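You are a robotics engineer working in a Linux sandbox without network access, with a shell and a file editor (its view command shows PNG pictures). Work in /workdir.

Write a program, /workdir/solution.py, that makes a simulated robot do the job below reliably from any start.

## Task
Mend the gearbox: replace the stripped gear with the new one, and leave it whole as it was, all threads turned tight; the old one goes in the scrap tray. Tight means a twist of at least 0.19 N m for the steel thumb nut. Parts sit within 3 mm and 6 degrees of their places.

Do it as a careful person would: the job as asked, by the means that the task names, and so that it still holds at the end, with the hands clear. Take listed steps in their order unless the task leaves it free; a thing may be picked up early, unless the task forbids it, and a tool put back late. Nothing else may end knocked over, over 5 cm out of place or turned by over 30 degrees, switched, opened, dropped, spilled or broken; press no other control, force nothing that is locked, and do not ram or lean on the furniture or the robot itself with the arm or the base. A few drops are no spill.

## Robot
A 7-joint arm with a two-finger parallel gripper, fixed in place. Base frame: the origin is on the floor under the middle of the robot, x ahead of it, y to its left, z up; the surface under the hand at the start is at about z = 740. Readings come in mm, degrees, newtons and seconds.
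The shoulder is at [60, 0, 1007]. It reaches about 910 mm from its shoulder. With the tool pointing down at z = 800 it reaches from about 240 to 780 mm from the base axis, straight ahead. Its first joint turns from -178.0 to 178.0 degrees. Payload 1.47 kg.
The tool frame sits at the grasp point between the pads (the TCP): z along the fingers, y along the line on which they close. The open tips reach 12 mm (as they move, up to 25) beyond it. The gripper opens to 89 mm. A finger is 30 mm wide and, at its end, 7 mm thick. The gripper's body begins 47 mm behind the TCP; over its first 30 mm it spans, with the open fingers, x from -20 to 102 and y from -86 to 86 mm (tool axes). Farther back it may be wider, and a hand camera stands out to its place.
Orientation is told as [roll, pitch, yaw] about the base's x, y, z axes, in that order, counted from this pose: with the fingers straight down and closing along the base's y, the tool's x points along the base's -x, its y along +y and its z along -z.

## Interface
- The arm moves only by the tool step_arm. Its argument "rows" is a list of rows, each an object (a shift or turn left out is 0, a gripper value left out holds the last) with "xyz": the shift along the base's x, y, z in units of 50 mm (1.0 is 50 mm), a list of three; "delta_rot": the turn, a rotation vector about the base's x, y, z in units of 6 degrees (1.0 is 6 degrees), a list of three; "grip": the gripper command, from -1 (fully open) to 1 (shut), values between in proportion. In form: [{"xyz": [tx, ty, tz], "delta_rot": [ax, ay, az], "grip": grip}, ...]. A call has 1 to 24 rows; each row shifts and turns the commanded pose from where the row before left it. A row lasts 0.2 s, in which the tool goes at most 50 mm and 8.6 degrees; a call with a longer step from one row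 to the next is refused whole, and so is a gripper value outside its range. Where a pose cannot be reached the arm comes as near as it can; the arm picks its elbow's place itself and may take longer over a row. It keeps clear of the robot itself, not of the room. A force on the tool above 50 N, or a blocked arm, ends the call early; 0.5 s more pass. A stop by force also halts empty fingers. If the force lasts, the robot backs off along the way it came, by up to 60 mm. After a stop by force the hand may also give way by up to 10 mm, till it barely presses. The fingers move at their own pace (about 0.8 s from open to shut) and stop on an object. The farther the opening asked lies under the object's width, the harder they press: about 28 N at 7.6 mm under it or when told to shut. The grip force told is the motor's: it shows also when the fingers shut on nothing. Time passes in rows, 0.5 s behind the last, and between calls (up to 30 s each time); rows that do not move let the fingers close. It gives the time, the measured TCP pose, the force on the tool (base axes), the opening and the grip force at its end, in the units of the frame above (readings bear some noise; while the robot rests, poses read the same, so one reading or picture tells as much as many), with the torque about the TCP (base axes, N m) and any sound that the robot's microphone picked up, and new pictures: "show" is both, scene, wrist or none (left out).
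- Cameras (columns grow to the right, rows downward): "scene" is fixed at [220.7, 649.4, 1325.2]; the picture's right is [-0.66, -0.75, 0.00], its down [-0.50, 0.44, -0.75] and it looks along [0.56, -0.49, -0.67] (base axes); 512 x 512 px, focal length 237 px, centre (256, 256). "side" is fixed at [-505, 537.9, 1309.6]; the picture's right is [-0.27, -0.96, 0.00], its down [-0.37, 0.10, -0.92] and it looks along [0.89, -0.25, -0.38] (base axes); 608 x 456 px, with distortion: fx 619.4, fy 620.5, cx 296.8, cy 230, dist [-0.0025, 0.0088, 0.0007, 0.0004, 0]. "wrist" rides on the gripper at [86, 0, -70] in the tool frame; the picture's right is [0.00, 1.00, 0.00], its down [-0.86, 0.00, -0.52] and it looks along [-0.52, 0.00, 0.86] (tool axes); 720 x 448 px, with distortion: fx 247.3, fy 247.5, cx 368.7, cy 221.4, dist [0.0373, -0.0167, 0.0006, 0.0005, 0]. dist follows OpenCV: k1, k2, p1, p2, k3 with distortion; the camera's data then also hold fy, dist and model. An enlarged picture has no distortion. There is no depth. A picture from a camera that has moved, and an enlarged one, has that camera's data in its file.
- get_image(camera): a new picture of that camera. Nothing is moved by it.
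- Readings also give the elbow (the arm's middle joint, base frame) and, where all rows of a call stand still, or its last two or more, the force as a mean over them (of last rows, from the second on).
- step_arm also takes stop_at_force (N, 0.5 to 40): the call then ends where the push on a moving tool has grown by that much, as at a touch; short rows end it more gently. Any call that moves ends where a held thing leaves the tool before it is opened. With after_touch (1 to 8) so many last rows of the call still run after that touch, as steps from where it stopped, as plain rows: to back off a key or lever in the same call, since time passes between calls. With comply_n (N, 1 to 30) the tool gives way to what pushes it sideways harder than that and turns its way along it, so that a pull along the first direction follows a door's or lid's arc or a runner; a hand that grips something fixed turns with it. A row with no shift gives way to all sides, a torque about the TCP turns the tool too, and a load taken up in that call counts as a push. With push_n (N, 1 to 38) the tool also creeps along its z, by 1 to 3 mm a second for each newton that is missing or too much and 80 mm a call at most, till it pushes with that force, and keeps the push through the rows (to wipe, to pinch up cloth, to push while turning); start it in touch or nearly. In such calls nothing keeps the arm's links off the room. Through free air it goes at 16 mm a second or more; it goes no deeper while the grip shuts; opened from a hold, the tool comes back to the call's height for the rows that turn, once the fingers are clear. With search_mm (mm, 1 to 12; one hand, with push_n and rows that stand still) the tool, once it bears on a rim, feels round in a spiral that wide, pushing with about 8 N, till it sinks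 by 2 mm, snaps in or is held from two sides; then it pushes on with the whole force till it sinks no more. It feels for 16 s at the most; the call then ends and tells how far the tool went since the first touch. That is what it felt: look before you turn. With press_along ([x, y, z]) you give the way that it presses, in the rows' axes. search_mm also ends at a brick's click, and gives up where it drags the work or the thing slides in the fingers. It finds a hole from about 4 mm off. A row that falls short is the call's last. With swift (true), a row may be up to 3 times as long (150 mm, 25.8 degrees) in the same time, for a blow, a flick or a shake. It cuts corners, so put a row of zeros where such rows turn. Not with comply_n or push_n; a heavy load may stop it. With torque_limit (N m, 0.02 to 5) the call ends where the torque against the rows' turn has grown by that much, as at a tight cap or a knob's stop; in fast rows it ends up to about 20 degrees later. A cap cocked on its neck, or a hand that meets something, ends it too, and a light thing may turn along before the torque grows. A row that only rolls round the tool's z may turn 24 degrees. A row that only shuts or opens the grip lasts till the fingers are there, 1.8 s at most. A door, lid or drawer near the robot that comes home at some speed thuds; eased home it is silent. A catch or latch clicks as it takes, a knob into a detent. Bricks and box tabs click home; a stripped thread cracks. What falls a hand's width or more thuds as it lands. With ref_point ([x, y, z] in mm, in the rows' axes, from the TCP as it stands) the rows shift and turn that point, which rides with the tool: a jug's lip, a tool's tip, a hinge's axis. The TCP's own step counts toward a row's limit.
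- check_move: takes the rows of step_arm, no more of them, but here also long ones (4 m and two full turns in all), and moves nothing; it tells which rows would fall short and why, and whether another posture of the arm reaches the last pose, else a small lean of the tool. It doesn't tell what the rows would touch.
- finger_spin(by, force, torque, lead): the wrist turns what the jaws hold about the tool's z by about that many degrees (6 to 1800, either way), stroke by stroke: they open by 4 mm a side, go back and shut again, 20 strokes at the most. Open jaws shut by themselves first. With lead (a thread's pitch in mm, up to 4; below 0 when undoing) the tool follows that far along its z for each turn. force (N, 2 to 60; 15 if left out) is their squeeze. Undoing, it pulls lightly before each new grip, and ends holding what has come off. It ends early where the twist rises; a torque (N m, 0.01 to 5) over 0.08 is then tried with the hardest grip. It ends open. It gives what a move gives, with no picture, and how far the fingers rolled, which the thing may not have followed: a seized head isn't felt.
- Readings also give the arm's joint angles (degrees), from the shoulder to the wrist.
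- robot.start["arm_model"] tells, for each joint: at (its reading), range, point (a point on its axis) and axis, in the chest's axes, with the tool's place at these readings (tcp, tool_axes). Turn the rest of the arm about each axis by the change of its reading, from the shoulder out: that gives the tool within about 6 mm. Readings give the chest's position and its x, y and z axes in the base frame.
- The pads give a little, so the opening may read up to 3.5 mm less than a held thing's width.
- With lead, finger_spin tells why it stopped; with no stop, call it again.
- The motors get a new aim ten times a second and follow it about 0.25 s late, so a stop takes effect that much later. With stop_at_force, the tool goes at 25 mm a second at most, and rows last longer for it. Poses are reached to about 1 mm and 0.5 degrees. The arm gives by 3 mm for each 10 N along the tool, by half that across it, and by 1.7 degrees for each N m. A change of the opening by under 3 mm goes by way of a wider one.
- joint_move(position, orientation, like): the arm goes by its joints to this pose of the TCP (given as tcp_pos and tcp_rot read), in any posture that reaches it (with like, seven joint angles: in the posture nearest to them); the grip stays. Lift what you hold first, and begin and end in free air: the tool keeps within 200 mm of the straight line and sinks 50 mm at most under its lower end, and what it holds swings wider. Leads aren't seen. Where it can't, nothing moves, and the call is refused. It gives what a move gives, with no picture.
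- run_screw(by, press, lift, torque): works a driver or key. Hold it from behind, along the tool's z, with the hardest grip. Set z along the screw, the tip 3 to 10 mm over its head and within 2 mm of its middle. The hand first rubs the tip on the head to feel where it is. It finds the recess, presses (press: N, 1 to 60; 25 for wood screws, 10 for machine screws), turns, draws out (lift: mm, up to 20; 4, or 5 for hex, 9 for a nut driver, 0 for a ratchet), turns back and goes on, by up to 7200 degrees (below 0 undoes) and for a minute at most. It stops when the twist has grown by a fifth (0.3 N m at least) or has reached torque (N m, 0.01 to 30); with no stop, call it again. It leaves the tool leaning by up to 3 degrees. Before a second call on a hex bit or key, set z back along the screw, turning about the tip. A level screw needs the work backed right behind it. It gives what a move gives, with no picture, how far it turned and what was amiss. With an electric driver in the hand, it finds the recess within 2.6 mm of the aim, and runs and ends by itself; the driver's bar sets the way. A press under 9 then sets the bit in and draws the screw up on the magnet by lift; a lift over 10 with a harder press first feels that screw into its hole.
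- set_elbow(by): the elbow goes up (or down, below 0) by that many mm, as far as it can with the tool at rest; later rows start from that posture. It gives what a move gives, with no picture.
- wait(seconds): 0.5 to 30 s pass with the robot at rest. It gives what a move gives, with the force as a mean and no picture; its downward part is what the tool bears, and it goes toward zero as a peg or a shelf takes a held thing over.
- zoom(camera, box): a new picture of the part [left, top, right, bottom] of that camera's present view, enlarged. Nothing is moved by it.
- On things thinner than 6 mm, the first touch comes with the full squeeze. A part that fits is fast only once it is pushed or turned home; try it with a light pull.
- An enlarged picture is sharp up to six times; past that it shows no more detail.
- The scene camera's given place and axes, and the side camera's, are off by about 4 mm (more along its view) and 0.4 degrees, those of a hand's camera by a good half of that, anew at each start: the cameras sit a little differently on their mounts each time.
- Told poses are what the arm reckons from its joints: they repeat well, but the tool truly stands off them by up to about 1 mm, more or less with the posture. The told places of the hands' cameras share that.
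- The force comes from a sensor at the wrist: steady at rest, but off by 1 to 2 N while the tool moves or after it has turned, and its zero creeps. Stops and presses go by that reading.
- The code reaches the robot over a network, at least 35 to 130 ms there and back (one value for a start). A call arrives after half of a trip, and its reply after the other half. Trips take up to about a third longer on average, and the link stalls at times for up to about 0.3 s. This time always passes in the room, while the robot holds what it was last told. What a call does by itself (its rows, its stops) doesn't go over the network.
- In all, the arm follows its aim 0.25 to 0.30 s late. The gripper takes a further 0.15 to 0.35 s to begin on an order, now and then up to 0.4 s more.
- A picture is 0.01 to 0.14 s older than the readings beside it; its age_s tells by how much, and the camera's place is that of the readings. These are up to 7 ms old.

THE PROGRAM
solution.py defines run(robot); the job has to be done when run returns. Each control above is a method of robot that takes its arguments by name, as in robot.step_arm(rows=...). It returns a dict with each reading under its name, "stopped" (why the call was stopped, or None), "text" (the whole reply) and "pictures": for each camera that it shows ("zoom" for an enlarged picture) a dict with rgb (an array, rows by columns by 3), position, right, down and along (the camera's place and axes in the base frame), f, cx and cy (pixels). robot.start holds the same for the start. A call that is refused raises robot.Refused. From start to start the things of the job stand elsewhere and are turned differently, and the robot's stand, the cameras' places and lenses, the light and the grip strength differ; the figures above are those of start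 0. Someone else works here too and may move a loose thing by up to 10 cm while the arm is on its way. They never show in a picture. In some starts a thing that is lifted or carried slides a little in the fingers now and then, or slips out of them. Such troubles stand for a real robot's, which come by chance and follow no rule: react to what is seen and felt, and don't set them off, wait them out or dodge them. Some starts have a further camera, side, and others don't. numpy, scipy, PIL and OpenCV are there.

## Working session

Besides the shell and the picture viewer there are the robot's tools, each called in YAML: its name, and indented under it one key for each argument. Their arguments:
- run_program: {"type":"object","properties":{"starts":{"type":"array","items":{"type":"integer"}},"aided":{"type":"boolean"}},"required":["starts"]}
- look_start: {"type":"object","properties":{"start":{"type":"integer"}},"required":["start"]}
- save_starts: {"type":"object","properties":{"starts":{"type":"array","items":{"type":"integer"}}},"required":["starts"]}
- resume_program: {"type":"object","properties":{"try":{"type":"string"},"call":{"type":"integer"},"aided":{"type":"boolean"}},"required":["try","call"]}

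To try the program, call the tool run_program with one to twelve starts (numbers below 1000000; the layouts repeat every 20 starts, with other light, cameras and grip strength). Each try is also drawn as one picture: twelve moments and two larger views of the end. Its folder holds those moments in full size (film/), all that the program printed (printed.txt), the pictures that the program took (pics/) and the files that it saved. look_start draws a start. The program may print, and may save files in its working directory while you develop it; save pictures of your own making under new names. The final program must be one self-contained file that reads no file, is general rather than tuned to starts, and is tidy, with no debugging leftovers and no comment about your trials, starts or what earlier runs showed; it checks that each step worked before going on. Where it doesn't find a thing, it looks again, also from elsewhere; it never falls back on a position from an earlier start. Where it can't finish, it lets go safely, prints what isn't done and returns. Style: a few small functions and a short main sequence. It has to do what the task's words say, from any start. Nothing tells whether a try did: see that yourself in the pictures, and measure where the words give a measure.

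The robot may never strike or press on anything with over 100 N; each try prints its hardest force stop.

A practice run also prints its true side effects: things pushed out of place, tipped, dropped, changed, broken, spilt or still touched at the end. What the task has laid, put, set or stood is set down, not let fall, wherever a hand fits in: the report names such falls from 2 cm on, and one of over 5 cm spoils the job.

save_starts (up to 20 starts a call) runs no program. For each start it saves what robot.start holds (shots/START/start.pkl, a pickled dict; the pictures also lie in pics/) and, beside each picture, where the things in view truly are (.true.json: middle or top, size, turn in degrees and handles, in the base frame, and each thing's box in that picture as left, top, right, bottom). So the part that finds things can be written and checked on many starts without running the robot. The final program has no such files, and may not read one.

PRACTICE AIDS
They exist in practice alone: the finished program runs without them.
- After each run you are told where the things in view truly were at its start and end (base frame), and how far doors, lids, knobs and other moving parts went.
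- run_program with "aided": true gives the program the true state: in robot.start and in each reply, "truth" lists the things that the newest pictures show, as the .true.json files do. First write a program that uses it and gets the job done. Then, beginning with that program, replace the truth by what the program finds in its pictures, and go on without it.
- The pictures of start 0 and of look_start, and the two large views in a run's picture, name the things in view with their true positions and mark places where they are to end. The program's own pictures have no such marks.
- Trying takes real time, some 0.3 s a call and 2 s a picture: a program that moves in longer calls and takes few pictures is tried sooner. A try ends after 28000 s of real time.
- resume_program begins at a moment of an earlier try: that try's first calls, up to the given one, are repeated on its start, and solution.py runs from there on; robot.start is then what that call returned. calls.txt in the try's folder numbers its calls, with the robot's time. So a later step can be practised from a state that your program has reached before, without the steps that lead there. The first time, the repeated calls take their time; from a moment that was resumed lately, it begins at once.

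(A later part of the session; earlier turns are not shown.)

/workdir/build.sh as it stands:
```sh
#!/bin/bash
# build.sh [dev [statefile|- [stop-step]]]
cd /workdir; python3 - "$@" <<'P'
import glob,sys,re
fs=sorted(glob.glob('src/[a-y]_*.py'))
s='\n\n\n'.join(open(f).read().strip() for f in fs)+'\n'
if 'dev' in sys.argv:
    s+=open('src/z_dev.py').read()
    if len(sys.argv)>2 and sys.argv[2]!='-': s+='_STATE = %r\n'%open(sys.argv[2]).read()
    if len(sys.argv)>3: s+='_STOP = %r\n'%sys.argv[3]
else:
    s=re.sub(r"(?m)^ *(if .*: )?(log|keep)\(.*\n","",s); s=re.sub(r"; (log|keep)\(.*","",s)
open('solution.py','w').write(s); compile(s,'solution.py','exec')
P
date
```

run_program:
  starts: [121,122,123,124,125,126,167,168,129,130]

```text
start 121: the program ran to its end; ended at 573 s after 281 calls; force stops 0; side effects: none; picture: runs/038_start121/film.png
truly, at the start (base frame, mm): gearbox housing middle [312.0, 323.0, 784.0], turned -62.0 degrees; brass pinion middle [287.0, 359.0, 796.0], turned -62.0 degrees; large gear middle [322.0, 291.0, 796.0], turned -62.0 degrees; new gear middle [366.0, 466.0, 759.0], turned 53.0 degrees; gear cover middle [307.0, 320.0, 815.0], turned -62.0 degrees; steel thumb nut middle [275.0, 381.0, 817.0], turned -62.0 degrees; steel thumb nut middle [339.0, 259.0, 817.0], turned -62.0 degrees; stripped gear middle [303.0, 330.0, 796.0], turned -62.0 degrees; scrap top [455.0, 425.0, 752.0], turned -117.0 degrees; brown work mat middle [349.0, 328.0, 745.0], turned -45.0 degrees
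truly, at the end (base frame, mm): gearbox housing middle [312.0, 322.0, 784.0], turned -63.0 degrees; brass pinion middle [286.0, 358.0, 796.0], turned -63.0 degrees; large gear middle [321.0, 290.0, 796.0], turned -63.0 degrees; new gear middle [301.0, 329.0, 796.0], turned 45.0 degrees; gear cover middle [306.0, 318.0, 815.0], turned -63.0 degrees; steel thumb nut middle [275.0, 380.0, 817.0], turned 112.0 degrees; steel thumb nut middle [338.0, 258.0, 817.0], turned -106.0 degrees; stripped gear middle [456.0, 424.0, 761.0], turned 175.0 degrees; scrap top [456.0, 426.0, 752.0], turned -118.0 degrees; brown work mat middle [349.0, 328.0, 745.0], turned -45.0 degrees; scrap tray middle [457.0, 427.0, 762.0], turned -118.0 degrees; gearbox leaflet middle [642.0, 528.0, 873.0], turned -46.0 degrees
Thumb nut 1 is tightened to 0.32 N m.
Thumb nut 2 is tightened to 0.32 N m.
The gearbox is mended.

start 122: the program ran to its end; ended at 582 s after 293 calls; force stops 0; side effects: none; picture: runs/038_start122/film.png
truly, at the start (base frame, mm): gearbox housing middle [527.0, 205.0, 784.0], turned -57.0 degrees; brass pinion middle [498.0, 239.0, 796.0], turned -57.0 degrees; large gear middle [540.0, 174.0, 796.0], turned -57.0 degrees; new gear middle [585.0, 329.0, 748.0], turned 112.0 degrees; gear cover middle [522.0, 202.0, 815.0], turned -57.0 degrees; steel thumb nut middle [484.0, 260.0, 817.0], turned -57.0 degrees; steel thumb nut middle [560.0, 144.0, 817.0], turned -57.0 degrees; stripped gear middle [517.0, 212.0, 796.0], turned -57.0 degrees; scrap top [396.0, 358.0, 755.0], turned -37.0 degrees; scrap tray middle [396.0, 358.0, 765.0], turned -37.0 degrees; brown work mat middle [525.0, 189.0, 745.0], turned -37.0 degrees; red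 t-shirt middle [312.0, 660.0, 779.0], its own corners (two of the hem, then the upper outer ends) [[373.0, 636.0, 745.0], [304.0, 638.0, 745.0], [245.0, 744.0, 745.0], [323.0, 706.0, 745.0]], the middle of its top edge [314.0, 685.0, 823.0], 17% lying open
truly, at the end (base frame, mm): gearbox housing middle [526.0, 206.0, 784.0], turned -56.0 degrees; brass pinion middle [496.0, 238.0, 796.0], turned -56.0 degrees; large gear middle [539.0, 175.0, 796.0], turned -56.0 degrees; new gear middle [514.0, 212.0, 796.0], turned -2.0 degrees; gear cover middle [521.0, 202.0, 815.0], turned -56.0 degrees; steel thumb nut middle [482.0, 259.0, 817.0], turned 115.0 degrees; steel thumb nut middle [560.0, 145.0, 817.0], turned -84.0 degrees; stripped gear middle [397.0, 359.0, 763.0], turned -32.0 degrees; scrap top [397.0, 358.0, 755.0], turned -37.0 degrees; brown work mat middle [526.0, 190.0, 745.0], turned -37.0 degrees; scrap tray middle [397.0, 358.0, 765.0], turned -37.0 degrees; gearbox leaflet middle [666.0, 503.0, 873.0], turned -51.0 degrees
Thumb nut 1 is tightened to 0.33 N m.
Thumb nut 2 is tightened to 0.32 N m.
The gearbox is mended.

start 123: the program ran to its end; ended at 574 s after 290 calls; force stops 0; side effects: none; picture: runs/038_start123/film.png
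truly, at the start (base frame, mm): gearbox housing middle [447.0, 269.0, 784.0], turned -73.0 degrees; brass pinion middle [429.0, 310.0, 796.0], turned -73.0 degrees; large gear middle [451.0, 236.0, 796.0], turned -73.0 degrees; new gear middle [530.0, 138.0, 759.0], turned 15.0 degrees; gear cover middle [442.0, 267.0, 815.0], turned -73.0 degrees; steel thumb nut middle [422.0, 334.0, 817.0], turned -73.0 degrees; steel thumb nut middle [462.0, 201.0, 817.0], turned -73.0 degrees; stripped gear middle [439.0, 279.0, 796.0], turned -73.0 degrees; scrap top [351.0, 432.0, 755.0], turned -46.0 degrees; scrap tray middle [351.0, 432.0, 765.0], turned -46.0 degrees; brown work mat middle [453.0, 246.0, 745.0], turned -46.0 degrees
truly, at the end (base frame, mm): gearbox housing middle [445.0, 269.0, 784.0], turned -74.0 degrees; brass pinion middle [427.0, 309.0, 796.0], turned -74.0 degrees; large gear middle [448.0, 235.0, 796.0], turned -74.0 degrees; new gear middle [436.0, 278.0, 796.0], turned 123.0 degrees; gear cover middle [440.0, 266.0, 815.0], turned -74.0 degrees; steel thumb nut middle [421.0, 333.0, 817.0], turned 92.0 degrees; steel thumb nut middle [458.0, 201.0, 817.0], turned 106.0 degrees; stripped gear middle [352.0, 433.0, 763.0], turned -55.0 degrees; scrap top [351.0, 433.0, 755.0], turned -46.0 degrees; brown work mat middle [453.0, 246.0, 745.0], turned -46.0 degrees; scrap tray middle [351.0, 433.0, 765.0], turned -46.0 degrees; gearbox leaflet middle [684.0, 448.0, 873.0], turned -62.0 degrees
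Thumb nut 1 is tightened to 0.33 N m.
start the second nut: the grip has missed
Thumb nut 2 is tightened to 0.30 N m.
The gearbox is mended.

start 124: the program ran to its end; ended at 636 s after 324 calls; force stops 0; side effects: none; picture: runs/038_start124/film.png
truly, at the start (base frame, mm): gearbox housing middle [439.0, 194.0, 784.0], turned -38.0 degrees; brass pinion middle [400.0, 216.0, 796.0], turned -38.0 degrees; large gear middle [461.0, 169.0, 796.0], turned -38.0 degrees; new gear middle [622.0, 276.0, 755.0], turned -48.0 degrees; gear cover middle [435.0, 189.0, 815.0], turned -38.0 degrees; steel thumb nut middle [381.0, 232.0, 817.0], turned -38.0 degrees; steel thumb nut middle [489.0, 146.0, 817.0], turned -38.0 degrees; stripped gear middle [427.0, 197.0, 796.0], turned -38.0 degrees; scrap top [484.0, 364.0, 755.0], turned -96.0 degrees
truly, at the end (base frame, mm): gearbox housing middle [438.0, 194.0, 784.0], turned -39.0 degrees; brass pinion middle [401.0, 217.0, 796.0], turned -36.0 degrees; large gear middle [460.0, 168.0, 796.0], turned -37.0 degrees; new gear middle [426.0, 196.0, 796.0], turned -151.0 degrees; gear cover middle [435.0, 189.0, 815.0], turned -40.0 degrees; steel thumb nut middle [381.0, 233.0, 817.0], turned 136.0 degrees; steel thumb nut middle [488.0, 146.0, 817.0], turned -90.0 degrees; stripped gear middle [485.0, 362.0, 763.0], turned 150.0 degrees; scrap top [485.0, 364.0, 755.0], turned -96.0 degrees; brown work mat middle [438.0, 255.0, 745.0], turned -42.0 degrees; scrap tray middle [485.0, 364.0, 765.0], turned -96.0 degrees; gearbox leaflet middle [661.0, 507.0, 873.0], turned -44.0 degrees
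Thumb nut 1 is tightened to 0.28 N m.
Thumb nut 2 is tightened to 0.28 N m.
The gearbox is mended.

start 125: the program ran to its end; ended at 575 s after 300 calls; force stops 0; side effects: none; picture: runs/038_start125/film.png
truly, at the start (base frame, mm): gearbox housing middle [412.0, 373.0, 784.0], turned -50.0 degrees; brass pinion middle [379.0, 403.0, 796.0], turned -50.0 degrees; large gear middle [429.0, 344.0, 796.0], turned -50.0 degrees; new gear middle [590.0, 308.0, 759.0], turned -11.0 degrees; gear cover middle [408.0, 370.0, 815.0], turned -50.0 degrees; steel thumb nut middle [363.0, 422.0, 817.0], turned -50.0 degrees; steel thumb nut middle [452.0, 317.0, 817.0], turned -50.0 degrees; stripped gear middle [401.0, 379.0, 796.0], turned -50.0 degrees; scrap top [430.0, 549.0, 755.0], turned -8.0 degrees
truly, at the end (base frame, mm): gearbox housing middle [411.0, 372.0, 784.0], turned -51.0 degrees; brass pinion middle [379.0, 402.0, 796.0], turned -51.0 degrees; large gear middle [427.0, 343.0, 796.0], turned -51.0 degrees; new gear middle [399.0, 377.0, 796.0], turned 93.0 degrees; gear cover middle [406.0, 369.0, 815.0], turned -51.0 degrees; steel thumb nut middle [363.0, 422.0, 817.0], turned 96.0 degrees; steel thumb nut middle [450.0, 315.0, 817.0], turned -74.0 degrees; stripped gear middle [428.0, 548.0, 763.0], turned 118.0 degrees; scrap top [430.0, 549.0, 755.0], turned -8.0 degrees; brown work mat middle [449.0, 394.0, 745.0], turned -37.0 degrees; scrap tray middle [430.0, 549.0, 765.0], turned -8.0 degrees; gearbox leaflet middle [641.0, 639.0, 873.0], turned -34.0 degrees
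Thumb nut 1 is tightened to 0.29 N m.
Thumb nut 2 is tightened to 0.34 N m.
The gearbox is mended.

start 126: the program ran to its end; ended at 583 s after 293 calls; force stops 0; side effects: none; picture: runs/038_start126/film.png
truly, at the start (base frame, mm): gearbox housing middle [473.0, 355.0, 784.0], turned -102.0 degrees; brass pinion middle [476.0, 399.0, 796.0], turned -102.0 degrees; large gear middle [460.0, 324.0, 796.0], turned -102.0 degrees; new gear middle [564.0, 531.0, 748.0], turned 42.0 degrees; gear cover middle [467.0, 356.0, 815.0], turned -102.0 degrees; steel thumb nut middle [481.0, 423.0, 817.0], turned -102.0 degrees; steel thumb nut middle [453.0, 288.0, 817.0], turned -102.0 degrees; stripped gear middle [471.0, 367.0, 796.0], turned -102.0 degrees; scrap top [406.0, 528.0, 755.0], turned 102.0 degrees; scrap tray middle [406.0, 528.0, 765.0], turned 102.0 degrees; brown work mat middle [459.0, 377.0, 745.0], turned -48.0 degrees
truly, at the end (base frame, mm): gearbox housing middle [472.0, 355.0, 784.0], turned -103.0 degrees; brass pinion middle [476.0, 399.0, 796.0], turned -103.0 degrees; large gear middle [459.0, 324.0, 796.0], turned -103.0 degrees; new gear middle [468.0, 368.0, 796.0], turned 149.0 degrees; gear cover middle [466.0, 357.0, 815.0], turned -103.0 degrees; steel thumb nut middle [481.0, 424.0, 817.0], turned 100.0 degrees; steel thumb nut middle [451.0, 289.0, 817.0], turned -120.0 degrees; stripped gear middle [408.0, 530.0, 763.0], turned -86.0 degrees; scrap top [406.0, 529.0, 755.0], turned 102.0 degrees; brown work mat middle [459.0, 378.0, 745.0], turned -48.0 degrees; scrap tray middle [406.0, 529.0, 765.0], turned 102.0 degrees
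Thumb nut 1 is tightened to 0.31 N m.
Thumb nut 2 is tightened to 0.30 N m.
The gearbox is mended.

start 167: the program ran to its end; ended at 624 s after 293 calls; force stops 0; side effects: none; picture: runs/038_start167/film.png
truly, at the start (base frame, mm): gearbox housing middle [396.0, 304.0, 784.0], turned -47.0 degrees; brass pinion middle [362.0, 332.0, 796.0], turned -47.0 degrees; large gear middle [414.0, 276.0, 796.0], turned -47.0 degrees; new gear middle [552.0, 258.0, 758.0], turned 3.0 degrees; gear cover middle [392.0, 300.0, 815.0], turned -47.0 degrees; steel thumb nut middle [345.0, 351.0, 817.0], turned -47.0 degrees; steel thumb nut middle [439.0, 250.0, 817.0], turned -47.0 degrees; stripped gear middle [385.0, 309.0, 796.0], turned -47.0 degrees; scrap top [266.0, 429.0, 755.0], turned -43.0 degrees; brown work mat middle [378.0, 248.0, 745.0], turned -43.0 degrees; scrap tray middle [266.0, 429.0, 765.0], turned -43.0 degrees; gearbox leaflet middle [652.0, 436.0, 873.0], turned -53.0 degrees
truly, at the end (base frame, mm): gearbox housing middle [395.0, 303.0, 784.0], turned -48.0 degrees; brass pinion middle [361.0, 332.0, 796.0], turned -48.0 degrees; large gear middle [413.0, 275.0, 796.0], turned -48.0 degrees; new gear middle [383.0, 307.0, 796.0], turned -65.0 degrees; gear cover middle [391.0, 300.0, 815.0], turned -48.0 degrees; steel thumb nut middle [344.0, 350.0, 817.0], turned 149.0 degrees; steel thumb nut middle [437.0, 248.0, 817.0], turned -77.0 degrees; stripped gear middle [268.0, 430.0, 763.0], turned -23.0 degrees; scrap top [267.0, 430.0, 755.0], turned -43.0 degrees; scrap tray middle [267.0, 430.0, 765.0], turned -43.0 degrees; brown work mat middle [378.0, 249.0, 745.0], turned -43.0 degrees; gearbox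 leaflet middle [652.0, 436.0, 873.0], turned -53.0 degrees; red t-shirt middle [241.0, 731.0, 779.0], its own corners (two of the hem, then the upper outer ends) [[302.0, 707.0, 745.0], [233.0, 709.0, 745.0], [174.0, 815.0, 745.0], [252.0, 777.0, 745.0]], the middle of its top edge [243.0, 755.0, 823.0], 17% lying open
Thumb nut 1 is tightened to 0.31 N m.
Thumb nut 2 is tightened to 0.30 N m.
The gearbox is mended.

start 168: the program ran to its end; ended at 578 s after 285 calls; force stops 0; side effects: none; picture: runs/038_start168/film.png
truly, at the start (base frame, mm): gearbox housing middle [416.0, 411.0, 784.0], turned -34.0 degrees; brass pinion middle [376.0, 431.0, 796.0], turned -34.0 degrees; large gear middle [440.0, 388.0, 796.0], turned -34.0 degrees; new gear middle [614.0, 276.0, 759.0], turned 9.0 degrees; gear cover middle [412.0, 406.0, 815.0], turned -34.0 degrees; steel thumb nut middle [355.0, 445.0, 817.0], turned -34.0 degrees; steel thumb nut middle [470.0, 368.0, 817.0], turned -34.0 degrees; stripped gear middle [403.0, 414.0, 796.0], turned -34.0 degrees; scrap top [392.0, 604.0, 754.0], turned 133.0 degrees; brown work mat middle [396.0, 424.0, 745.0], turned -43.0 degrees; scrap tray middle [393.0, 606.0, 763.0], turned 133.0 degrees; gearbox leaflet middle [693.0, 594.0, 873.0], turned -34.0 degrees
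truly, at the end (base frame, mm): gearbox housing middle [415.0, 410.0, 784.0], turned -33.0 degrees; brass pinion middle [375.0, 430.0, 796.0], turned -33.0 degrees; large gear middle [440.0, 387.0, 796.0], turned -33.0 degrees; new gear middle [402.0, 412.0, 796.0], turned -52.0 degrees; gear cover middle [412.0, 406.0, 815.0], turned -33.0 degrees; steel thumb nut middle [354.0, 443.0, 817.0], turned 138.0 degrees; steel thumb nut middle [470.0, 368.0, 817.0], turned -56.0 degrees; stripped gear middle [394.0, 604.0, 762.0], turned -179.0 degrees; scrap top [393.0, 605.0, 753.0], turned 134.0 degrees; brown work mat middle [396.0, 424.0, 745.0], turned -43.0 degrees; scrap tray middle [395.0, 607.0, 763.0], turned 134.0 degrees; gearbox leaflet middle [693.0, 594.0, 873.0], turned -34.0 degrees
Thumb nut 1 is tightened to 0.31 N m.
Thumb nut 2 is tightened to 0.29 N m.
The gearbox is mended.

start 129: the program ran to its end; ended at 600 s after 307 calls; force stops 0; side effects: none; picture: runs/038_start129/film.png
truly, at the start (base frame, mm): gearbox housing middle [382.0, -31.0, 784.0], turned -81.0 degrees; brass pinion middle [369.0, 12.0, 796.0], turned -81.0 degrees; large gear middle [381.0, -64.0, 796.0], turned -81.0 degrees; new gear middle [490.0, -102.0, 759.0], turned 175.0 degrees; gear cover middle [376.0, -32.0, 815.0], turned -81.0 degrees; steel thumb nut middle [365.0, 36.0, 817.0], turned -81.0 degrees; steel thumb nut middle [387.0, -100.0, 817.0], turned -81.0 degrees; stripped gear middle [375.0, -20.0, 796.0], turned -81.0 degrees; scrap top [444.0, 145.0, 755.0], turned -84.0 degrees; scrap tray middle [444.0, 145.0, 765.0], turned -84.0 degrees; red t-shirt middle [637.0, 397.0, 779.0], its own corners (two of the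 hem, then the upper outer ends) [[663.0, 336.0, 745.0], [616.0, 387.0, 745.0], [649.0, 504.0, 745.0], [678.0, 421.0, 745.0]], the middle of its top edge [656.0, 412.0, 823.0], 17% lying open; white basket middle [625.0, 415.0, 770.0], turned -90.0 degrees; brown work mat middle [411.0, -65.0, 745.0], turned -84.0 degrees
truly, at the end (base frame, mm): gearbox housing middle [382.0, -31.0, 784.0], turned -81.0 degrees; brass pinion middle [369.0, 12.0, 796.0], turned -81.0 degrees; large gear middle [381.0, -64.0, 796.0], turned -81.0 degrees; new gear middle [374.0, -21.0, 796.0], turned 82.0 degrees; gear cover middle [377.0, -32.0, 815.0], turned -81.0 degrees; steel thumb nut middle [365.0, 36.0, 817.0], turned 74.0 degrees; steel thumb nut middle [387.0, -100.0, 817.0], turned -118.0 degrees; stripped gear middle [445.0, 145.0, 763.0], turned -63.0 degrees; scrap top [444.0, 145.0, 755.0], turned -84.0 degrees; scrap tray middle [444.0, 145.0, 765.0], turned -84.0 degrees; brown work mat middle [412.0, -65.0, 745.0], turned -84.0 degrees; gearbox leaflet middle [741.0, 3.0, 873.0], turned -103.0 degrees
Thumb nut 1 is tightened to 0.29 N m.
Thumb nut 2 is tightened to 0.31 N m.
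The gearbox is mended.

start 130: the program ran to its end; ended at 618 s after 306 calls; force stops 0; side effects: none; picture: runs/038_start130/film.png
truly, at the start (base frame, mm): gearbox housing middle [454.0, 283.0, 784.0], turned -35.0 degrees; large gear middle [478.0, 259.0, 796.0], turned -35.0 degrees; new gear middle [713.0, 199.0, 759.0], turned 48.0 degrees; gear cover middle [451.0, 279.0, 815.0], turned -35.0 degrees; steel thumb nut middle [394.0, 318.0, 817.0], turned -35.0 degrees; steel thumb nut middle [507.0, 239.0, 817.0], turned -35.0 degrees; scrap top [385.0, 469.0, 755.0], turned -48.0 degrees; scrap tray middle [385.0, 469.0, 765.0], turned -48.0 degrees; brown work mat middle [482.0, 280.0, 745.0], turned -48.0 degrees; gearbox leaflet middle [718.0, 466.0, 873.0], turned -32.0 degrees
truly, at the end (base frame, mm): gearbox housing middle [453.0, 282.0, 784.0], turned -36.0 degrees; large gear middle [476.0, 258.0, 796.0], turned -37.0 degrees; new gear middle [440.0, 284.0, 796.0], turned -15.0 degrees; gear cover middle [450.0, 278.0, 815.0], turned -36.0 degrees; steel thumb nut middle [394.0, 318.0, 817.0], turned 170.0 degrees; steel thumb nut middle [505.0, 237.0, 817.0], turned -80.0 degrees; stripped gear middle [386.0, 471.0, 763.0], turned -12.0 degrees; scrap top [386.0, 470.0, 755.0], turned -48.0 degrees; brown work mat middle [482.0, 281.0, 745.0], turned -48.0 degrees; scrap tray middle [386.0, 470.0, 765.0], turned -48.0 degrees; gearbox leaflet middle [718.0, 466.0, 873.0], turned -32.0 degrees
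Thumb nut 1 is tightened to 0.33 N m.
start the second nut: the grip has missed
Thumb nut 2 is tightened to 0.33 N m.
The gearbox is mended.
```

run_program:
  starts: [131,132,133,134,135,136,137,138,139,140]

```text
start 131: the program ran to its end; ended at 547 s after 274 calls; force stops 0; side effects: none; picture: runs/039_start131/film.png
truly, at the start (base frame, mm): gearbox housing middle [460.0, 298.0, 784.0], turned -43.0 degrees; brass pinion middle [424.0, 323.0, 796.0], turned -43.0 degrees; large gear middle [480.0, 271.0, 796.0], turned -43.0 degrees; new gear middle [618.0, 293.0, 759.0], turned 55.0 degrees; gear cover middle [456.0, 293.0, 815.0], turned -43.0 degrees; steel thumb nut middle [406.0, 340.0, 817.0], turned -43.0 degrees; steel thumb nut middle [507.0, 246.0, 817.0], turned -43.0 degrees; stripped gear middle [449.0, 302.0, 796.0], turned -43.0 degrees; scrap top [356.0, 457.0, 755.0], turned -43.0 degrees; brown work mat middle [468.0, 276.0, 745.0], turned -43.0 degrees
truly, at the end (base frame, mm): gearbox housing middle [459.0, 297.0, 784.0], turned -43.0 degrees; brass pinion middle [423.0, 323.0, 796.0], turned -43.0 degrees; large gear middle [479.0, 270.0, 796.0], turned -44.0 degrees; new gear middle [447.0, 301.0, 796.0], turned 10.0 degrees; gear cover middle [455.0, 293.0, 815.0], turned -43.0 degrees; steel thumb nut middle [405.0, 340.0, 817.0], turned 129.0 degrees; steel thumb nut middle [505.0, 245.0, 817.0], turned -61.0 degrees; stripped gear middle [356.0, 458.0, 763.0], turned -23.0 degrees; scrap top [357.0, 457.0, 755.0], turned -43.0 degrees; brown work mat middle [468.0, 277.0, 745.0], turned -43.0 degrees; scrap tray middle [357.0, 457.0, 765.0], turned -43.0 degrees; gearbox leaflet middle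 [638.0, 574.0, 873.0], turned -60.0 degrees
Thumb nut 1 is tightened to 0.33 N m.
Thumb nut 2 is tightened to 0.29 N m.
The gearbox is mended.

start 132: the program ran to its end; ended at 609 s after 322 calls; force stops 0; side effects: none; picture: runs/039_start132/film.png
truly, at the start (base frame, mm): gearbox housing middle [502.0, 312.0, 784.0], turned -11.0 degrees; brass pinion middle [458.0, 315.0, 796.0], turned -11.0 degrees; large gear middle [533.0, 299.0, 796.0], turned -11.0 degrees; new gear middle [656.0, 110.0, 759.0], turned 130.0 degrees; gear cover middle [501.0, 306.0, 815.0], turned -11.0 degrees; steel thumb nut middle [433.0, 320.0, 817.0], turned -11.0 degrees; steel thumb nut middle [569.0, 292.0, 817.0], turned -11.0 degrees; stripped gear middle [490.0, 309.0, 796.0], turned -11.0 degrees; scrap top [408.0, 458.0, 755.0], turned -43.0 degrees
truly, at the end (base frame, mm): gearbox housing middle [503.0, 312.0, 784.0], turned -11.0 degrees; brass pinion middle [458.0, 315.0, 796.0], turned -10.0 degrees; large gear middle [534.0, 300.0, 796.0], turned -9.0 degrees; new gear middle [490.0, 308.0, 796.0], turned 57.0 degrees; gear cover middle [501.0, 306.0, 815.0], turned -11.0 degrees; steel thumb nut middle [434.0, 319.0, 817.0], turned -149.0 degrees; steel thumb nut middle [569.0, 293.0, 817.0], turned -67.0 degrees; stripped gear middle [408.0, 461.0, 763.0], turned 8.0 degrees; scrap top [409.0, 459.0, 755.0], turned -43.0 degrees; brown work mat middle [521.0, 278.0, 745.0], turned -43.0 degrees; scrap tray middle [409.0, 459.0, 765.0], turned -43.0 degrees; gearbox leaflet middle [800.0, 515.0, 873.0], turned -60.0 degrees
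Thumb nut 1 is tightened to 0.23 N m.
start the second nut: the grip has missed
Thumb nut 2 is tightened to 0.25 N m.
The gearbox is mended.

start 133: the program ran to its end; ended at 608 s after 322 calls; force stops 0; side effects: none; picture: runs/039_start133/film.png
truly, at the start (base frame, mm): gearbox housing middle [451.0, 347.0, 784.0], turned -64.0 degrees; brass pinion middle [427.0, 384.0, 796.0], turned -64.0 degrees; large gear middle [460.0, 315.0, 796.0], turned -64.0 degrees; new gear middle [600.0, 278.0, 759.0], turned -124.0 degrees; gear cover middle [446.0, 344.0, 815.0], turned -64.0 degrees; steel thumb nut middle [416.0, 407.0, 817.0], turned -64.0 degrees; steel thumb nut middle [476.0, 282.0, 817.0], turned -64.0 degrees; stripped gear middle [442.0, 355.0, 796.0], turned -64.0 degrees; scrap top [544.0, 476.0, 752.0], turned 17.0 degrees; brown work mat middle [475.0, 336.0, 745.0], turned -45.0 degrees
truly, at the end (base frame, mm): gearbox housing middle [450.0, 345.0, 784.0], turned -65.0 degrees; brass pinion middle [426.0, 382.0, 796.0], turned -64.0 degrees; large gear middle [459.0, 313.0, 796.0], turned -64.0 degrees; new gear middle [440.0, 353.0, 796.0], turned -10.0 degrees; gear cover middle [444.0, 342.0, 815.0], turned -65.0 degrees; steel thumb nut middle [415.0, 405.0, 817.0], turned 122.0 degrees; steel thumb nut middle [474.0, 280.0, 817.0], turned -100.0 degrees; stripped gear middle [545.0, 476.0, 760.0], turned 101.0 degrees; scrap top [545.0, 477.0, 752.0], turned 18.0 degrees; brown work mat middle [475.0, 336.0, 745.0], turned -45.0 degrees; scrap tray middle [546.0, 478.0, 762.0], turned 18.0 degrees; gearbox leaflet middle [693.0, 618.0, 873.0], turned -54.0 degrees
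take off the second nut: a move was cut short
The thumb nut has slipped out of the fingers.
take off the second nut: a move was cut short
The thumb nut has slipped out of the fingers.
Thumb nut 1 is tightened to 0.24 N m.
Thumb nut 2 is tightened to 0.26 N m.
The gearbox is mended.

start 134: the program ran to its end; ended at 611 s after 322 calls; force stops 0; side effects: none; picture: runs/039_start134/film.png
truly, at the start (base frame, mm): gearbox housing middle [465.0, 309.0, 784.0], turned -31.0 degrees; brass pinion middle [424.0, 327.0, 796.0], turned -31.0 degrees; large gear middle [490.0, 287.0, 796.0], turned -31.0 degrees; new gear middle [633.0, 183.0, 759.0], turned -143.0 degrees; gear cover middle [462.0, 304.0, 815.0], turned -31.0 degrees; steel thumb nut middle [403.0, 340.0, 817.0], turned -31.0 degrees; steel thumb nut middle [521.0, 268.0, 817.0], turned -31.0 degrees; stripped gear middle [452.0, 311.0, 796.0], turned -31.0 degrees; scrap top [422.0, 498.0, 755.0], turned -51.0 degrees
truly, at the end (base frame, mm): gearbox housing middle [464.0, 309.0, 784.0], turned -32.0 degrees; brass pinion middle [424.0, 328.0, 796.0], turned -32.0 degrees; large gear middle [489.0, 287.0, 796.0], turned -32.0 degrees; new gear middle [451.0, 310.0, 796.0], turned 148.0 degrees; gear cover middle [461.0, 304.0, 815.0], turned -32.0 degrees; steel thumb nut middle [403.0, 341.0, 817.0], turned 129.0 degrees; steel thumb nut middle [519.0, 267.0, 817.0], turned 150.0 degrees; stripped gear middle [423.0, 500.0, 763.0], turned -16.0 degrees; scrap top [423.0, 499.0, 755.0], turned -51.0 degrees; brown work mat middle [509.0, 304.0, 745.0], turned -51.0 degrees; scrap tray middle [423.0, 499.0, 765.0], turned -51.0 degrees; gearbox leaflet middle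 [716.0, 527.0, 873.0], turned -45.0 degrees
start the first nut: the grip has missed
Thumb nut 1 is tightened to 0.29 N m.
Thumb nut 2 is tightened to 0.25 N m.
The gearbox is mended.

start 135: the program ran to its end; ended at 573 s after 293 calls; force stops 0; side effects: none; picture: runs/039_start135/film.png
truly, at the start (base frame, mm): gearbox housing middle [461.0, 283.0, 784.0], turned -41.0 degrees; brass pinion middle [424.0, 307.0, 796.0], turned -41.0 degrees; large gear middle [482.0, 257.0, 796.0], turned -41.0 degrees; new gear middle [569.0, 184.0, 759.0], turned -145.0 degrees; gear cover middle [458.0, 278.0, 815.0], turned -41.0 degrees; steel thumb nut middle [406.0, 324.0, 817.0], turned -41.0 degrees; steel thumb nut middle [510.0, 233.0, 817.0], turned -41.0 degrees; stripped gear middle [450.0, 287.0, 796.0], turned -41.0 degrees; scrap top [330.0, 400.0, 755.0], turned -147.0 degrees; scrap tray middle [330.0, 400.0, 765.0], turned -147.0 degrees; brown work mat middle [452.0, 299.0, 745.0], turned -36.0 degrees
truly, at the end (base frame, mm): gearbox housing middle [460.0, 281.0, 784.0], turned -43.0 degrees; brass pinion middle [423.0, 306.0, 796.0], turned -43.0 degrees; large gear middle [480.0, 254.0, 796.0], turned -43.0 degrees; new gear middle [447.0, 284.0, 796.0], turned 138.0 degrees; gear cover middle [456.0, 277.0, 815.0], turned -43.0 degrees; steel thumb nut middle [405.0, 323.0, 817.0], turned -130.0 degrees; steel thumb nut middle [506.0, 230.0, 817.0], turned -72.0 degrees; stripped gear middle [329.0, 402.0, 763.0], turned -21.0 degrees; scrap top [330.0, 401.0, 755.0], turned -147.0 degrees; brown work mat middle [452.0, 299.0, 745.0], turned -36.0 degrees; scrap tray middle [330.0, 401.0, 765.0], turned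 -147.0 degrees; gearbox leaflet middle [681.0, 559.0, 873.0], turned -57.0 degrees
Thumb nut 1 is tightened to 0.22 N m.
Thumb nut 2 is tightened to 0.30 N m.
The gearbox is mended.

start 136: the program ran to its end; ended at 670 s after 297 calls; force stops 0; side effects: none; picture: runs/039_start136/film.png
truly, at the start (base frame, mm): gearbox housing middle [462.0, 248.0, 784.0], turned -40.0 degrees; brass pinion middle [425.0, 271.0, 796.0], turned -40.0 degrees; large gear middle [484.0, 222.0, 796.0], turned -40.0 degrees; new gear middle [462.0, 407.0, 759.0], turned -159.0 degrees; gear cover middle [458.0, 243.0, 815.0], turned -40.0 degrees; steel thumb nut middle [405.0, 287.0, 817.0], turned -40.0 degrees; steel thumb nut middle [511.0, 199.0, 817.0], turned -40.0 degrees; stripped gear middle [450.0, 251.0, 796.0], turned -40.0 degrees; scrap top [347.0, 449.0, 755.0], turned -44.0 degrees; scrap tray middle [347.0, 449.0, 765.0], turned -44.0 degrees; brown work mat middle [455.0, 266.0, 745.0], turned -44.0 degrees
truly, at the end (base frame, mm): gearbox housing middle [462.0, 248.0, 784.0], turned -40.0 degrees; brass pinion middle [425.0, 272.0, 796.0], turned -40.0 degrees; large gear middle [484.0, 222.0, 796.0], turned -40.0 degrees; new gear middle [450.0, 251.0, 796.0], turned 86.0 degrees; gear cover middle [458.0, 244.0, 815.0], turned -40.0 degrees; steel thumb nut middle [319.0, 303.0, 758.0], turned 92.0 degrees; steel thumb nut middle [429.0, 480.0, 750.0], turned -126.0 degrees; stripped gear middle [347.0, 450.0, 763.0], turned -9.0 degrees; scrap top [347.0, 449.0, 755.0], turned -44.0 degrees; scrap tray middle [347.0, 449.0, 765.0], turned -44.0 degrees; brown work mat middle [455.0, 267.0, 745.0], turned -44.0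 degrees; red t-shirt middle [312.0, 731.0, 779.0], its own corners (two of the hem, then the upper outer ends) [[373.0, 707.0, 745.0], [304.0, 709.0, 745.0], [245.0, 815.0, 745.0], [323.0, 777.0, 745.0]], the middle of its top edge [314.0, 755.0, 823.0], 17% lying open; white basket middle [290.0, 735.0, 770.0], turned -45.0 degrees; gearbox leaflet middle [793.0, 436.0, 873.0], turned -65.0 degrees
start the first nut: a move was cut short
The thumb nut has slipped out of the fingers.
start the first nut: a move was cut short
The thumb nut has slipped out of the fingers.
start the first nut: the thumb nut cannot be found
start the first nut: something is in the way of the thumb nut
start the first nut: something is in the way of the thumb nut
start the first nut: something is in the way of the thumb nut
Not done: start the first nut; tighten the first nut; start the second nut; tighten the second nut

start 137: the program ran to its end; ended at 569 s after 306 calls; force stops 0; side effects: none; picture: runs/039_start137/film.png
truly, at the start (base frame, mm): gearbox housing middle [355.0, 327.0, 784.0], turned -82.0 degrees; brass pinion middle [343.0, 370.0, 796.0], turned -82.0 degrees; large gear middle [353.0, 294.0, 796.0], turned -82.0 degrees; new gear middle [476.0, 250.0, 759.0], turned 29.0 degrees; gear cover middle [349.0, 327.0, 815.0], turned -82.0 degrees; steel thumb nut middle [340.0, 395.0, 817.0], turned -82.0 degrees; steel thumb nut middle [358.0, 258.0, 817.0], turned -82.0 degrees; stripped gear middle [348.0, 338.0, 796.0], turned -82.0 degrees; scrap top [245.0, 479.0, 755.0], turned -37.0 degrees; brown work mat middle [377.0, 313.0, 745.0], turned -37.0 degrees
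truly, at the end (base frame, mm): gearbox housing middle [353.0, 327.0, 784.0], turned -83.0 degrees; brass pinion middle [342.0, 370.0, 796.0], turned -83.0 degrees; large gear middle [351.0, 293.0, 796.0], turned -83.0 degrees; gear cover middle [347.0, 325.0, 815.0], turned -83.0 degrees; steel thumb nut middle [339.0, 394.0, 817.0], turned 61.0 degrees; steel thumb nut middle [356.0, 257.0, 817.0], turned -95.0 degrees; stripped gear middle [247.0, 480.0, 763.0], turned -61.0 degrees; scrap top [245.0, 480.0, 755.0], turned -37.0 degrees; brown work mat middle [377.0, 313.0, 745.0], turned -37.0 degrees; scrap tray middle [245.0, 480.0, 765.0], turned -37.0 degrees; gearbox leaflet middle [612.0, 541.0, 873.0], turned -52.0 degrees
Thumb nut 1 is tightened to 0.28 N m.
Thumb nut 2 is tightened to 0.27 N m.
The gearbox is mended.

start 138: the program ran to its end; ended at 648 s after 354 calls; force stops 0; side effects: none; picture: runs/039_start138/film.png
truly, at the start (base frame, mm): gearbox housing middle [444.0, 272.0, 784.0], turned -51.0 degrees; brass pinion middle [411.0, 302.0, 796.0], turned -51.0 degrees; large gear middle [460.0, 243.0, 796.0], turned -51.0 degrees; new gear middle [624.0, 226.0, 759.0], turned 19.0 degrees; gear cover middle [439.0, 268.0, 815.0], turned -51.0 degrees; steel thumb nut middle [395.0, 322.0, 817.0], turned -51.0 degrees; steel thumb nut middle [483.0, 215.0, 817.0], turned -51.0 degrees; stripped gear middle [433.0, 278.0, 796.0], turned -51.0 degrees; scrap top [279.0, 422.0, 755.0], turned -35.0 degrees; brown work mat middle [417.0, 260.0, 745.0], turned -35.0 degrees; scrap tray middle [279.0, 422.0, 765.0], turned -35.0 degrees
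truly, at the end (base frame, mm): gearbox housing middle [443.0, 271.0, 784.0], turned -50.0 degrees; brass pinion middle [410.0, 301.0, 796.0], turned -50.0 degrees; large gear middle [460.0, 242.0, 796.0], turned -50.0 degrees; new gear middle [431.0, 276.0, 796.0], turned -50.0 degrees; gear cover middle [439.0, 268.0, 815.0], turned -49.0 degrees; steel thumb nut middle [394.0, 320.0, 817.0], turned 139.0 degrees; steel thumb nut middle [483.0, 215.0, 817.0], turned -78.0 degrees; stripped gear middle [281.0, 423.0, 763.0], turned -29.0 degrees; scrap top [280.0, 422.0, 755.0], turned -35.0 degrees; brown work mat middle [418.0, 261.0, 745.0], turned -35.0 degrees; scrap tray middle [280.0, 422.0, 765.0], turned -35.0 degrees; gearbox leaflet middle [574.0, 535.0, 873.0], turned -44.0 degrees
Thumb nut 1 is tightened to 0.31 N m.
Thumb nut 2 is tightened to 0.32 N m.
The gearbox is mended.

start 139: the program ran to its end; ended at 572 s after 293 calls; force stops 0; side effects: none; picture: runs/039_start139/film.png
truly, at the start (base frame, mm): gearbox housing middle [475.0, 315.0, 784.0], turned -40.0 degrees; brass pinion middle [437.0, 338.0, 796.0], turned -40.0 degrees; large gear middle [496.0, 289.0, 796.0], turned -40.0 degrees; new gear middle [632.0, 197.0, 759.0], turned -46.0 degrees; gear cover middle [471.0, 310.0, 815.0], turned -40.0 degrees; steel thumb nut middle [418.0, 354.0, 817.0], turned -40.0 degrees; steel thumb nut middle [524.0, 266.0, 817.0], turned -40.0 degrees; stripped gear middle [463.0, 318.0, 796.0], turned -40.0 degrees; scrap top [326.0, 435.0, 755.0], turned -41.0 degrees; scrap tray middle [326.0, 435.0, 765.0], turned -41.0 degrees; brown work mat middle [445.0, 260.0, 745.0], turned -41.0 degrees
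truly, at the end (base frame, mm): gearbox housing middle [473.0, 314.0, 784.0], turned -39.0 degrees; brass pinion middle [435.0, 337.0, 796.0], turned -39.0 degrees; large gear middle [495.0, 288.0, 796.0], turned -39.0 degrees; new gear middle [460.0, 316.0, 796.0], turned -111.0 degrees; gear cover middle [469.0, 309.0, 815.0], turned -39.0 degrees; steel thumb nut middle [416.0, 353.0, 817.0], turned 125.0 degrees; steel thumb nut middle [523.0, 265.0, 817.0], turned -66.0 degrees; stripped gear middle [327.0, 437.0, 763.0], turned -20.0 degrees; scrap top [326.0, 436.0, 755.0], turned -41.0 degrees; scrap tray middle [326.0, 436.0, 765.0], turned -41.0 degrees; brown work mat middle [445.0, 260.0, 745.0], turned -41.0 degrees; gearbox leaflet middle [682.0, 453.0, 873.0], turned -32.0 degrees
Thumb nut 1 is tightened to 0.31 N m.
Thumb nut 2 is tightened to 0.33 N m.
The gearbox is mended.

start 140: the program ran to its end; ended at 533 s after 263 calls; force stops 0; side effects: none; picture: runs/039_start140/film.png
truly, at the start (base frame, mm): gearbox housing middle [564.0, 287.0, 784.0], turned -35.0 degrees; brass pinion middle [525.0, 308.0, 796.0], turned -35.0 degrees; large gear middle [588.0, 263.0, 796.0], turned -35.0 degrees; new gear middle [734.0, 144.0, 759.0], turned 57.0 degrees; gear cover middle [561.0, 282.0, 815.0], turned -35.0 degrees; steel thumb nut middle [504.0, 322.0, 817.0], turned -35.0 degrees; steel thumb nut middle [617.0, 242.0, 817.0], turned -35.0 degrees; stripped gear middle [552.0, 290.0, 796.0], turned -35.0 degrees; scrap top [426.0, 409.0, 755.0], turned 98.0 degrees
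truly, at the end (base frame, mm): gearbox housing middle [564.0, 288.0, 784.0], turned -35.0 degrees; brass pinion middle [525.0, 308.0, 796.0], turned -35.0 degrees; large gear middle [587.0, 264.0, 796.0], turned -35.0 degrees; new gear middle [551.0, 290.0, 796.0], turned -17.0 degrees; gear cover middle [561.0, 283.0, 815.0], turned -35.0 degrees; steel thumb nut middle [504.0, 322.0, 817.0], turned 115.0 degrees; steel thumb nut middle [617.0, 243.0, 817.0], turned -80.0 degrees; stripped gear middle [426.0, 410.0, 763.0], turned -16.0 degrees; scrap top [426.0, 409.0, 755.0], turned 98.0 degrees; brown work mat middle [527.0, 287.0, 745.0], turned -45.0 degrees; scrap tray middle [426.0, 409.0, 765.0], turned 98.0 degrees; gearbox leaflet middle [807.0, 469.0, 873.0], turned -34.0 degrees
Thumb nut 1 is tightened to 0.31 N m.
Thumb nut 2 is tightened to 0.37 N m.
The gearbox is mended.
```

View /workdir/runs/039_start136/film.png

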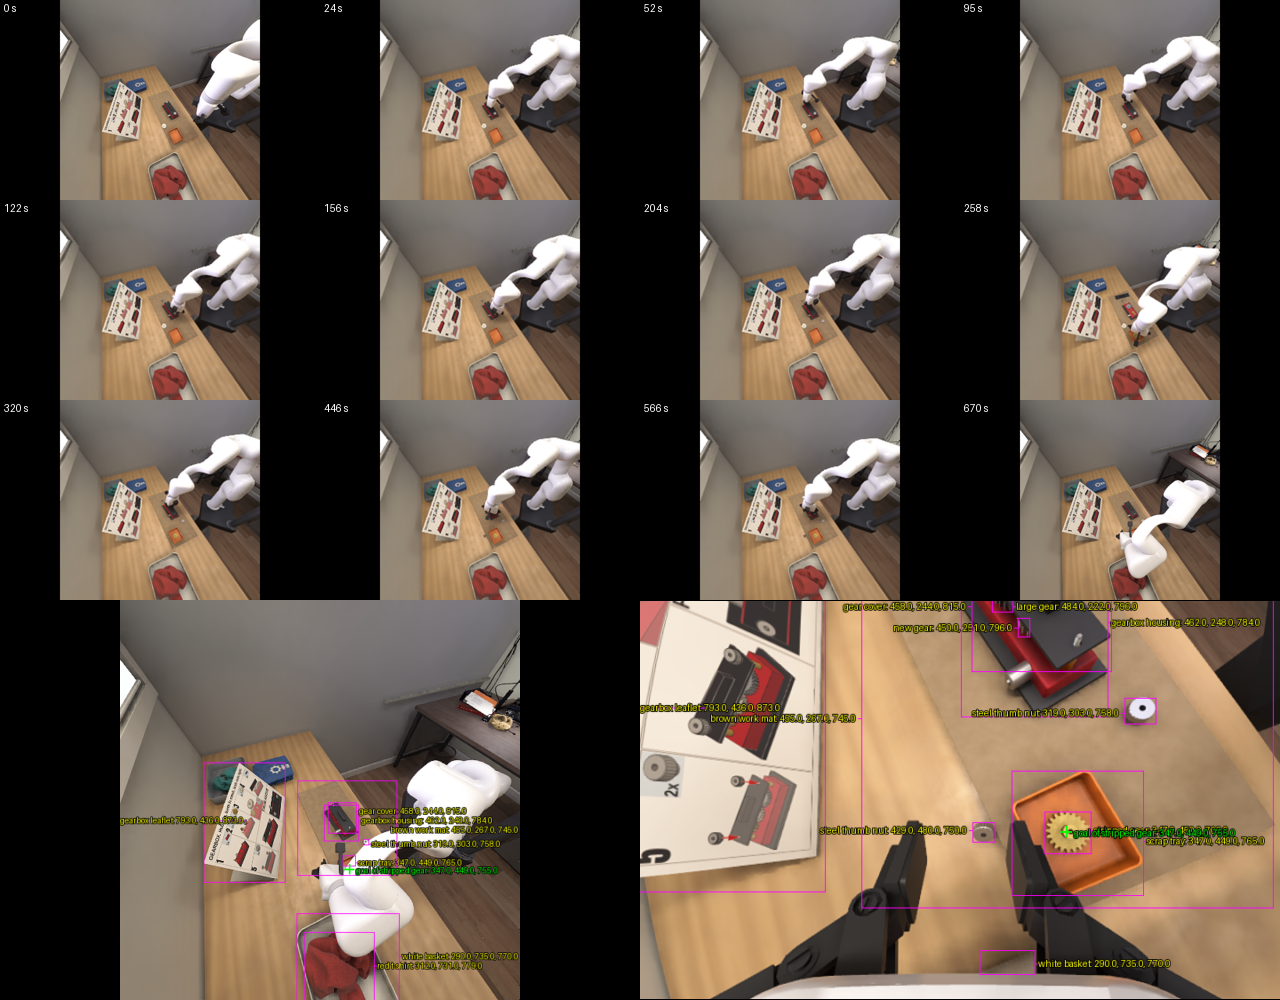

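```bash
cd /workdir; ls runs/039_start136/pics | grep png | tail -40 | tr '\n' ' '; sed -n '155,300p' runs/039_start136/calls.txt | awk '{printf "%s:%s ", $1, substr($4,1,4)}'
```

```text
212_zoom.png 214_zoom.png 223_zoom.png 229_zoom.png 232_zoom.png 248_zoom.png 250_zoom.png 252_zoom.png 255_zoom.png 257_zoom.png 259_zoom.png 261_zoom.png 264_zoom.png 268_wrist.png 270_wrist.png 272_wrist.png 274_wrist.png 276_zoom.png 280_zoom.png 282_zoom.png 284_zoom.png 286_zoom.png 289_zoom.png 291_zoom.png 293_zoom.png 295_zoom.png 297_zoom.png 299_zoom.png 302_zoom.png 304_zoom.png 308_wrist.png 310_wrist.png 312_wrist.png 314_wrist.png 317_zoom.png 320_zoom.png 323_zoom.png 327_zoom.png 332_zoom.png 337_zoom.png 155:step 156:step 157:zoom 158:step 159:zoom 160:step 161:zoom 162:step 163:step 164:step 165:step 166:step 167:step 168:step 169:step 170:zoom 171:step 172:zoom 173:step 174:zoom 175:step 176:zoom 177:step 178:zoom 179:step 180:step 181:step 182:step 183:step 184:step 185:step 186:zoom 187:step 188:step 189:step 190:step 191:step 192:zoom 193:step 194:zoom 195:step 196:step 197:step 198:step 199:step 200:step 201:step 202:step 203:step 204:step 205:step 206:step 207:step 208:step 209:zoom 210:step 211:zoom 212:step 213:zoom 214:step 215:zoom 216:step 217:zoom 218:step 219:zoom 220:step 221:zoom 222:step 223:zoom 224:step 225:join 226:step 227:get_ 228:step 229:get_ 230:step 231:get_ 232:step 233:get_ 234:step 235:zoom 236:step 237:step 238:zoom 239:step 240:zoom 241:step 242:zoom 243:step 244:zoom 245:step 246:zoom 247:step 248:zoom 249:step 250:zoom 251:step 252:zoom 253:step 254:zoom 255:step 256:zoom 257:step 258:zoom 259:step 260:zoom 261:step 262:join 263:step 264:get_ 265:step 266:get_ 267:step 268:get_ 269:step 270:get_ 271:step 272:zoom 273:step 274:step 275:zoom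 276:step 277:step 278:zoom 279:step 280:step 281:zoom 282:step 283:step 284:step 285:step 286:zoom 287:step 288:step 289:step 290:step 291:zoom 292:step 293:step 294:step 295:step 296:step 297:step 
```

```bash
cd /workdir && python3 - <<'P'
from PIL import Image, ImageDraw
import glob
fs=sorted(glob.glob('runs/039_start136/pics/*.png'))
fs=[f for f in fs if int(f.split('/')[-1][:3])>=248]
W,H=300,187
im=Image.new('RGB',(W*6,H*6))
for i,f in enumerate(fs[:36]):
    a=Image.open(f).convert('RGB').resize((W,H)); ImageDraw.Draw(a).text((2,2),f.split('/')[-1][:3],fill='cyan'); im.paste(a,(i%6*W,i//6*H))
im.save('/tmp/m136.png')
P
./build.sh dev
```

```text
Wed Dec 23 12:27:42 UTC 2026
```

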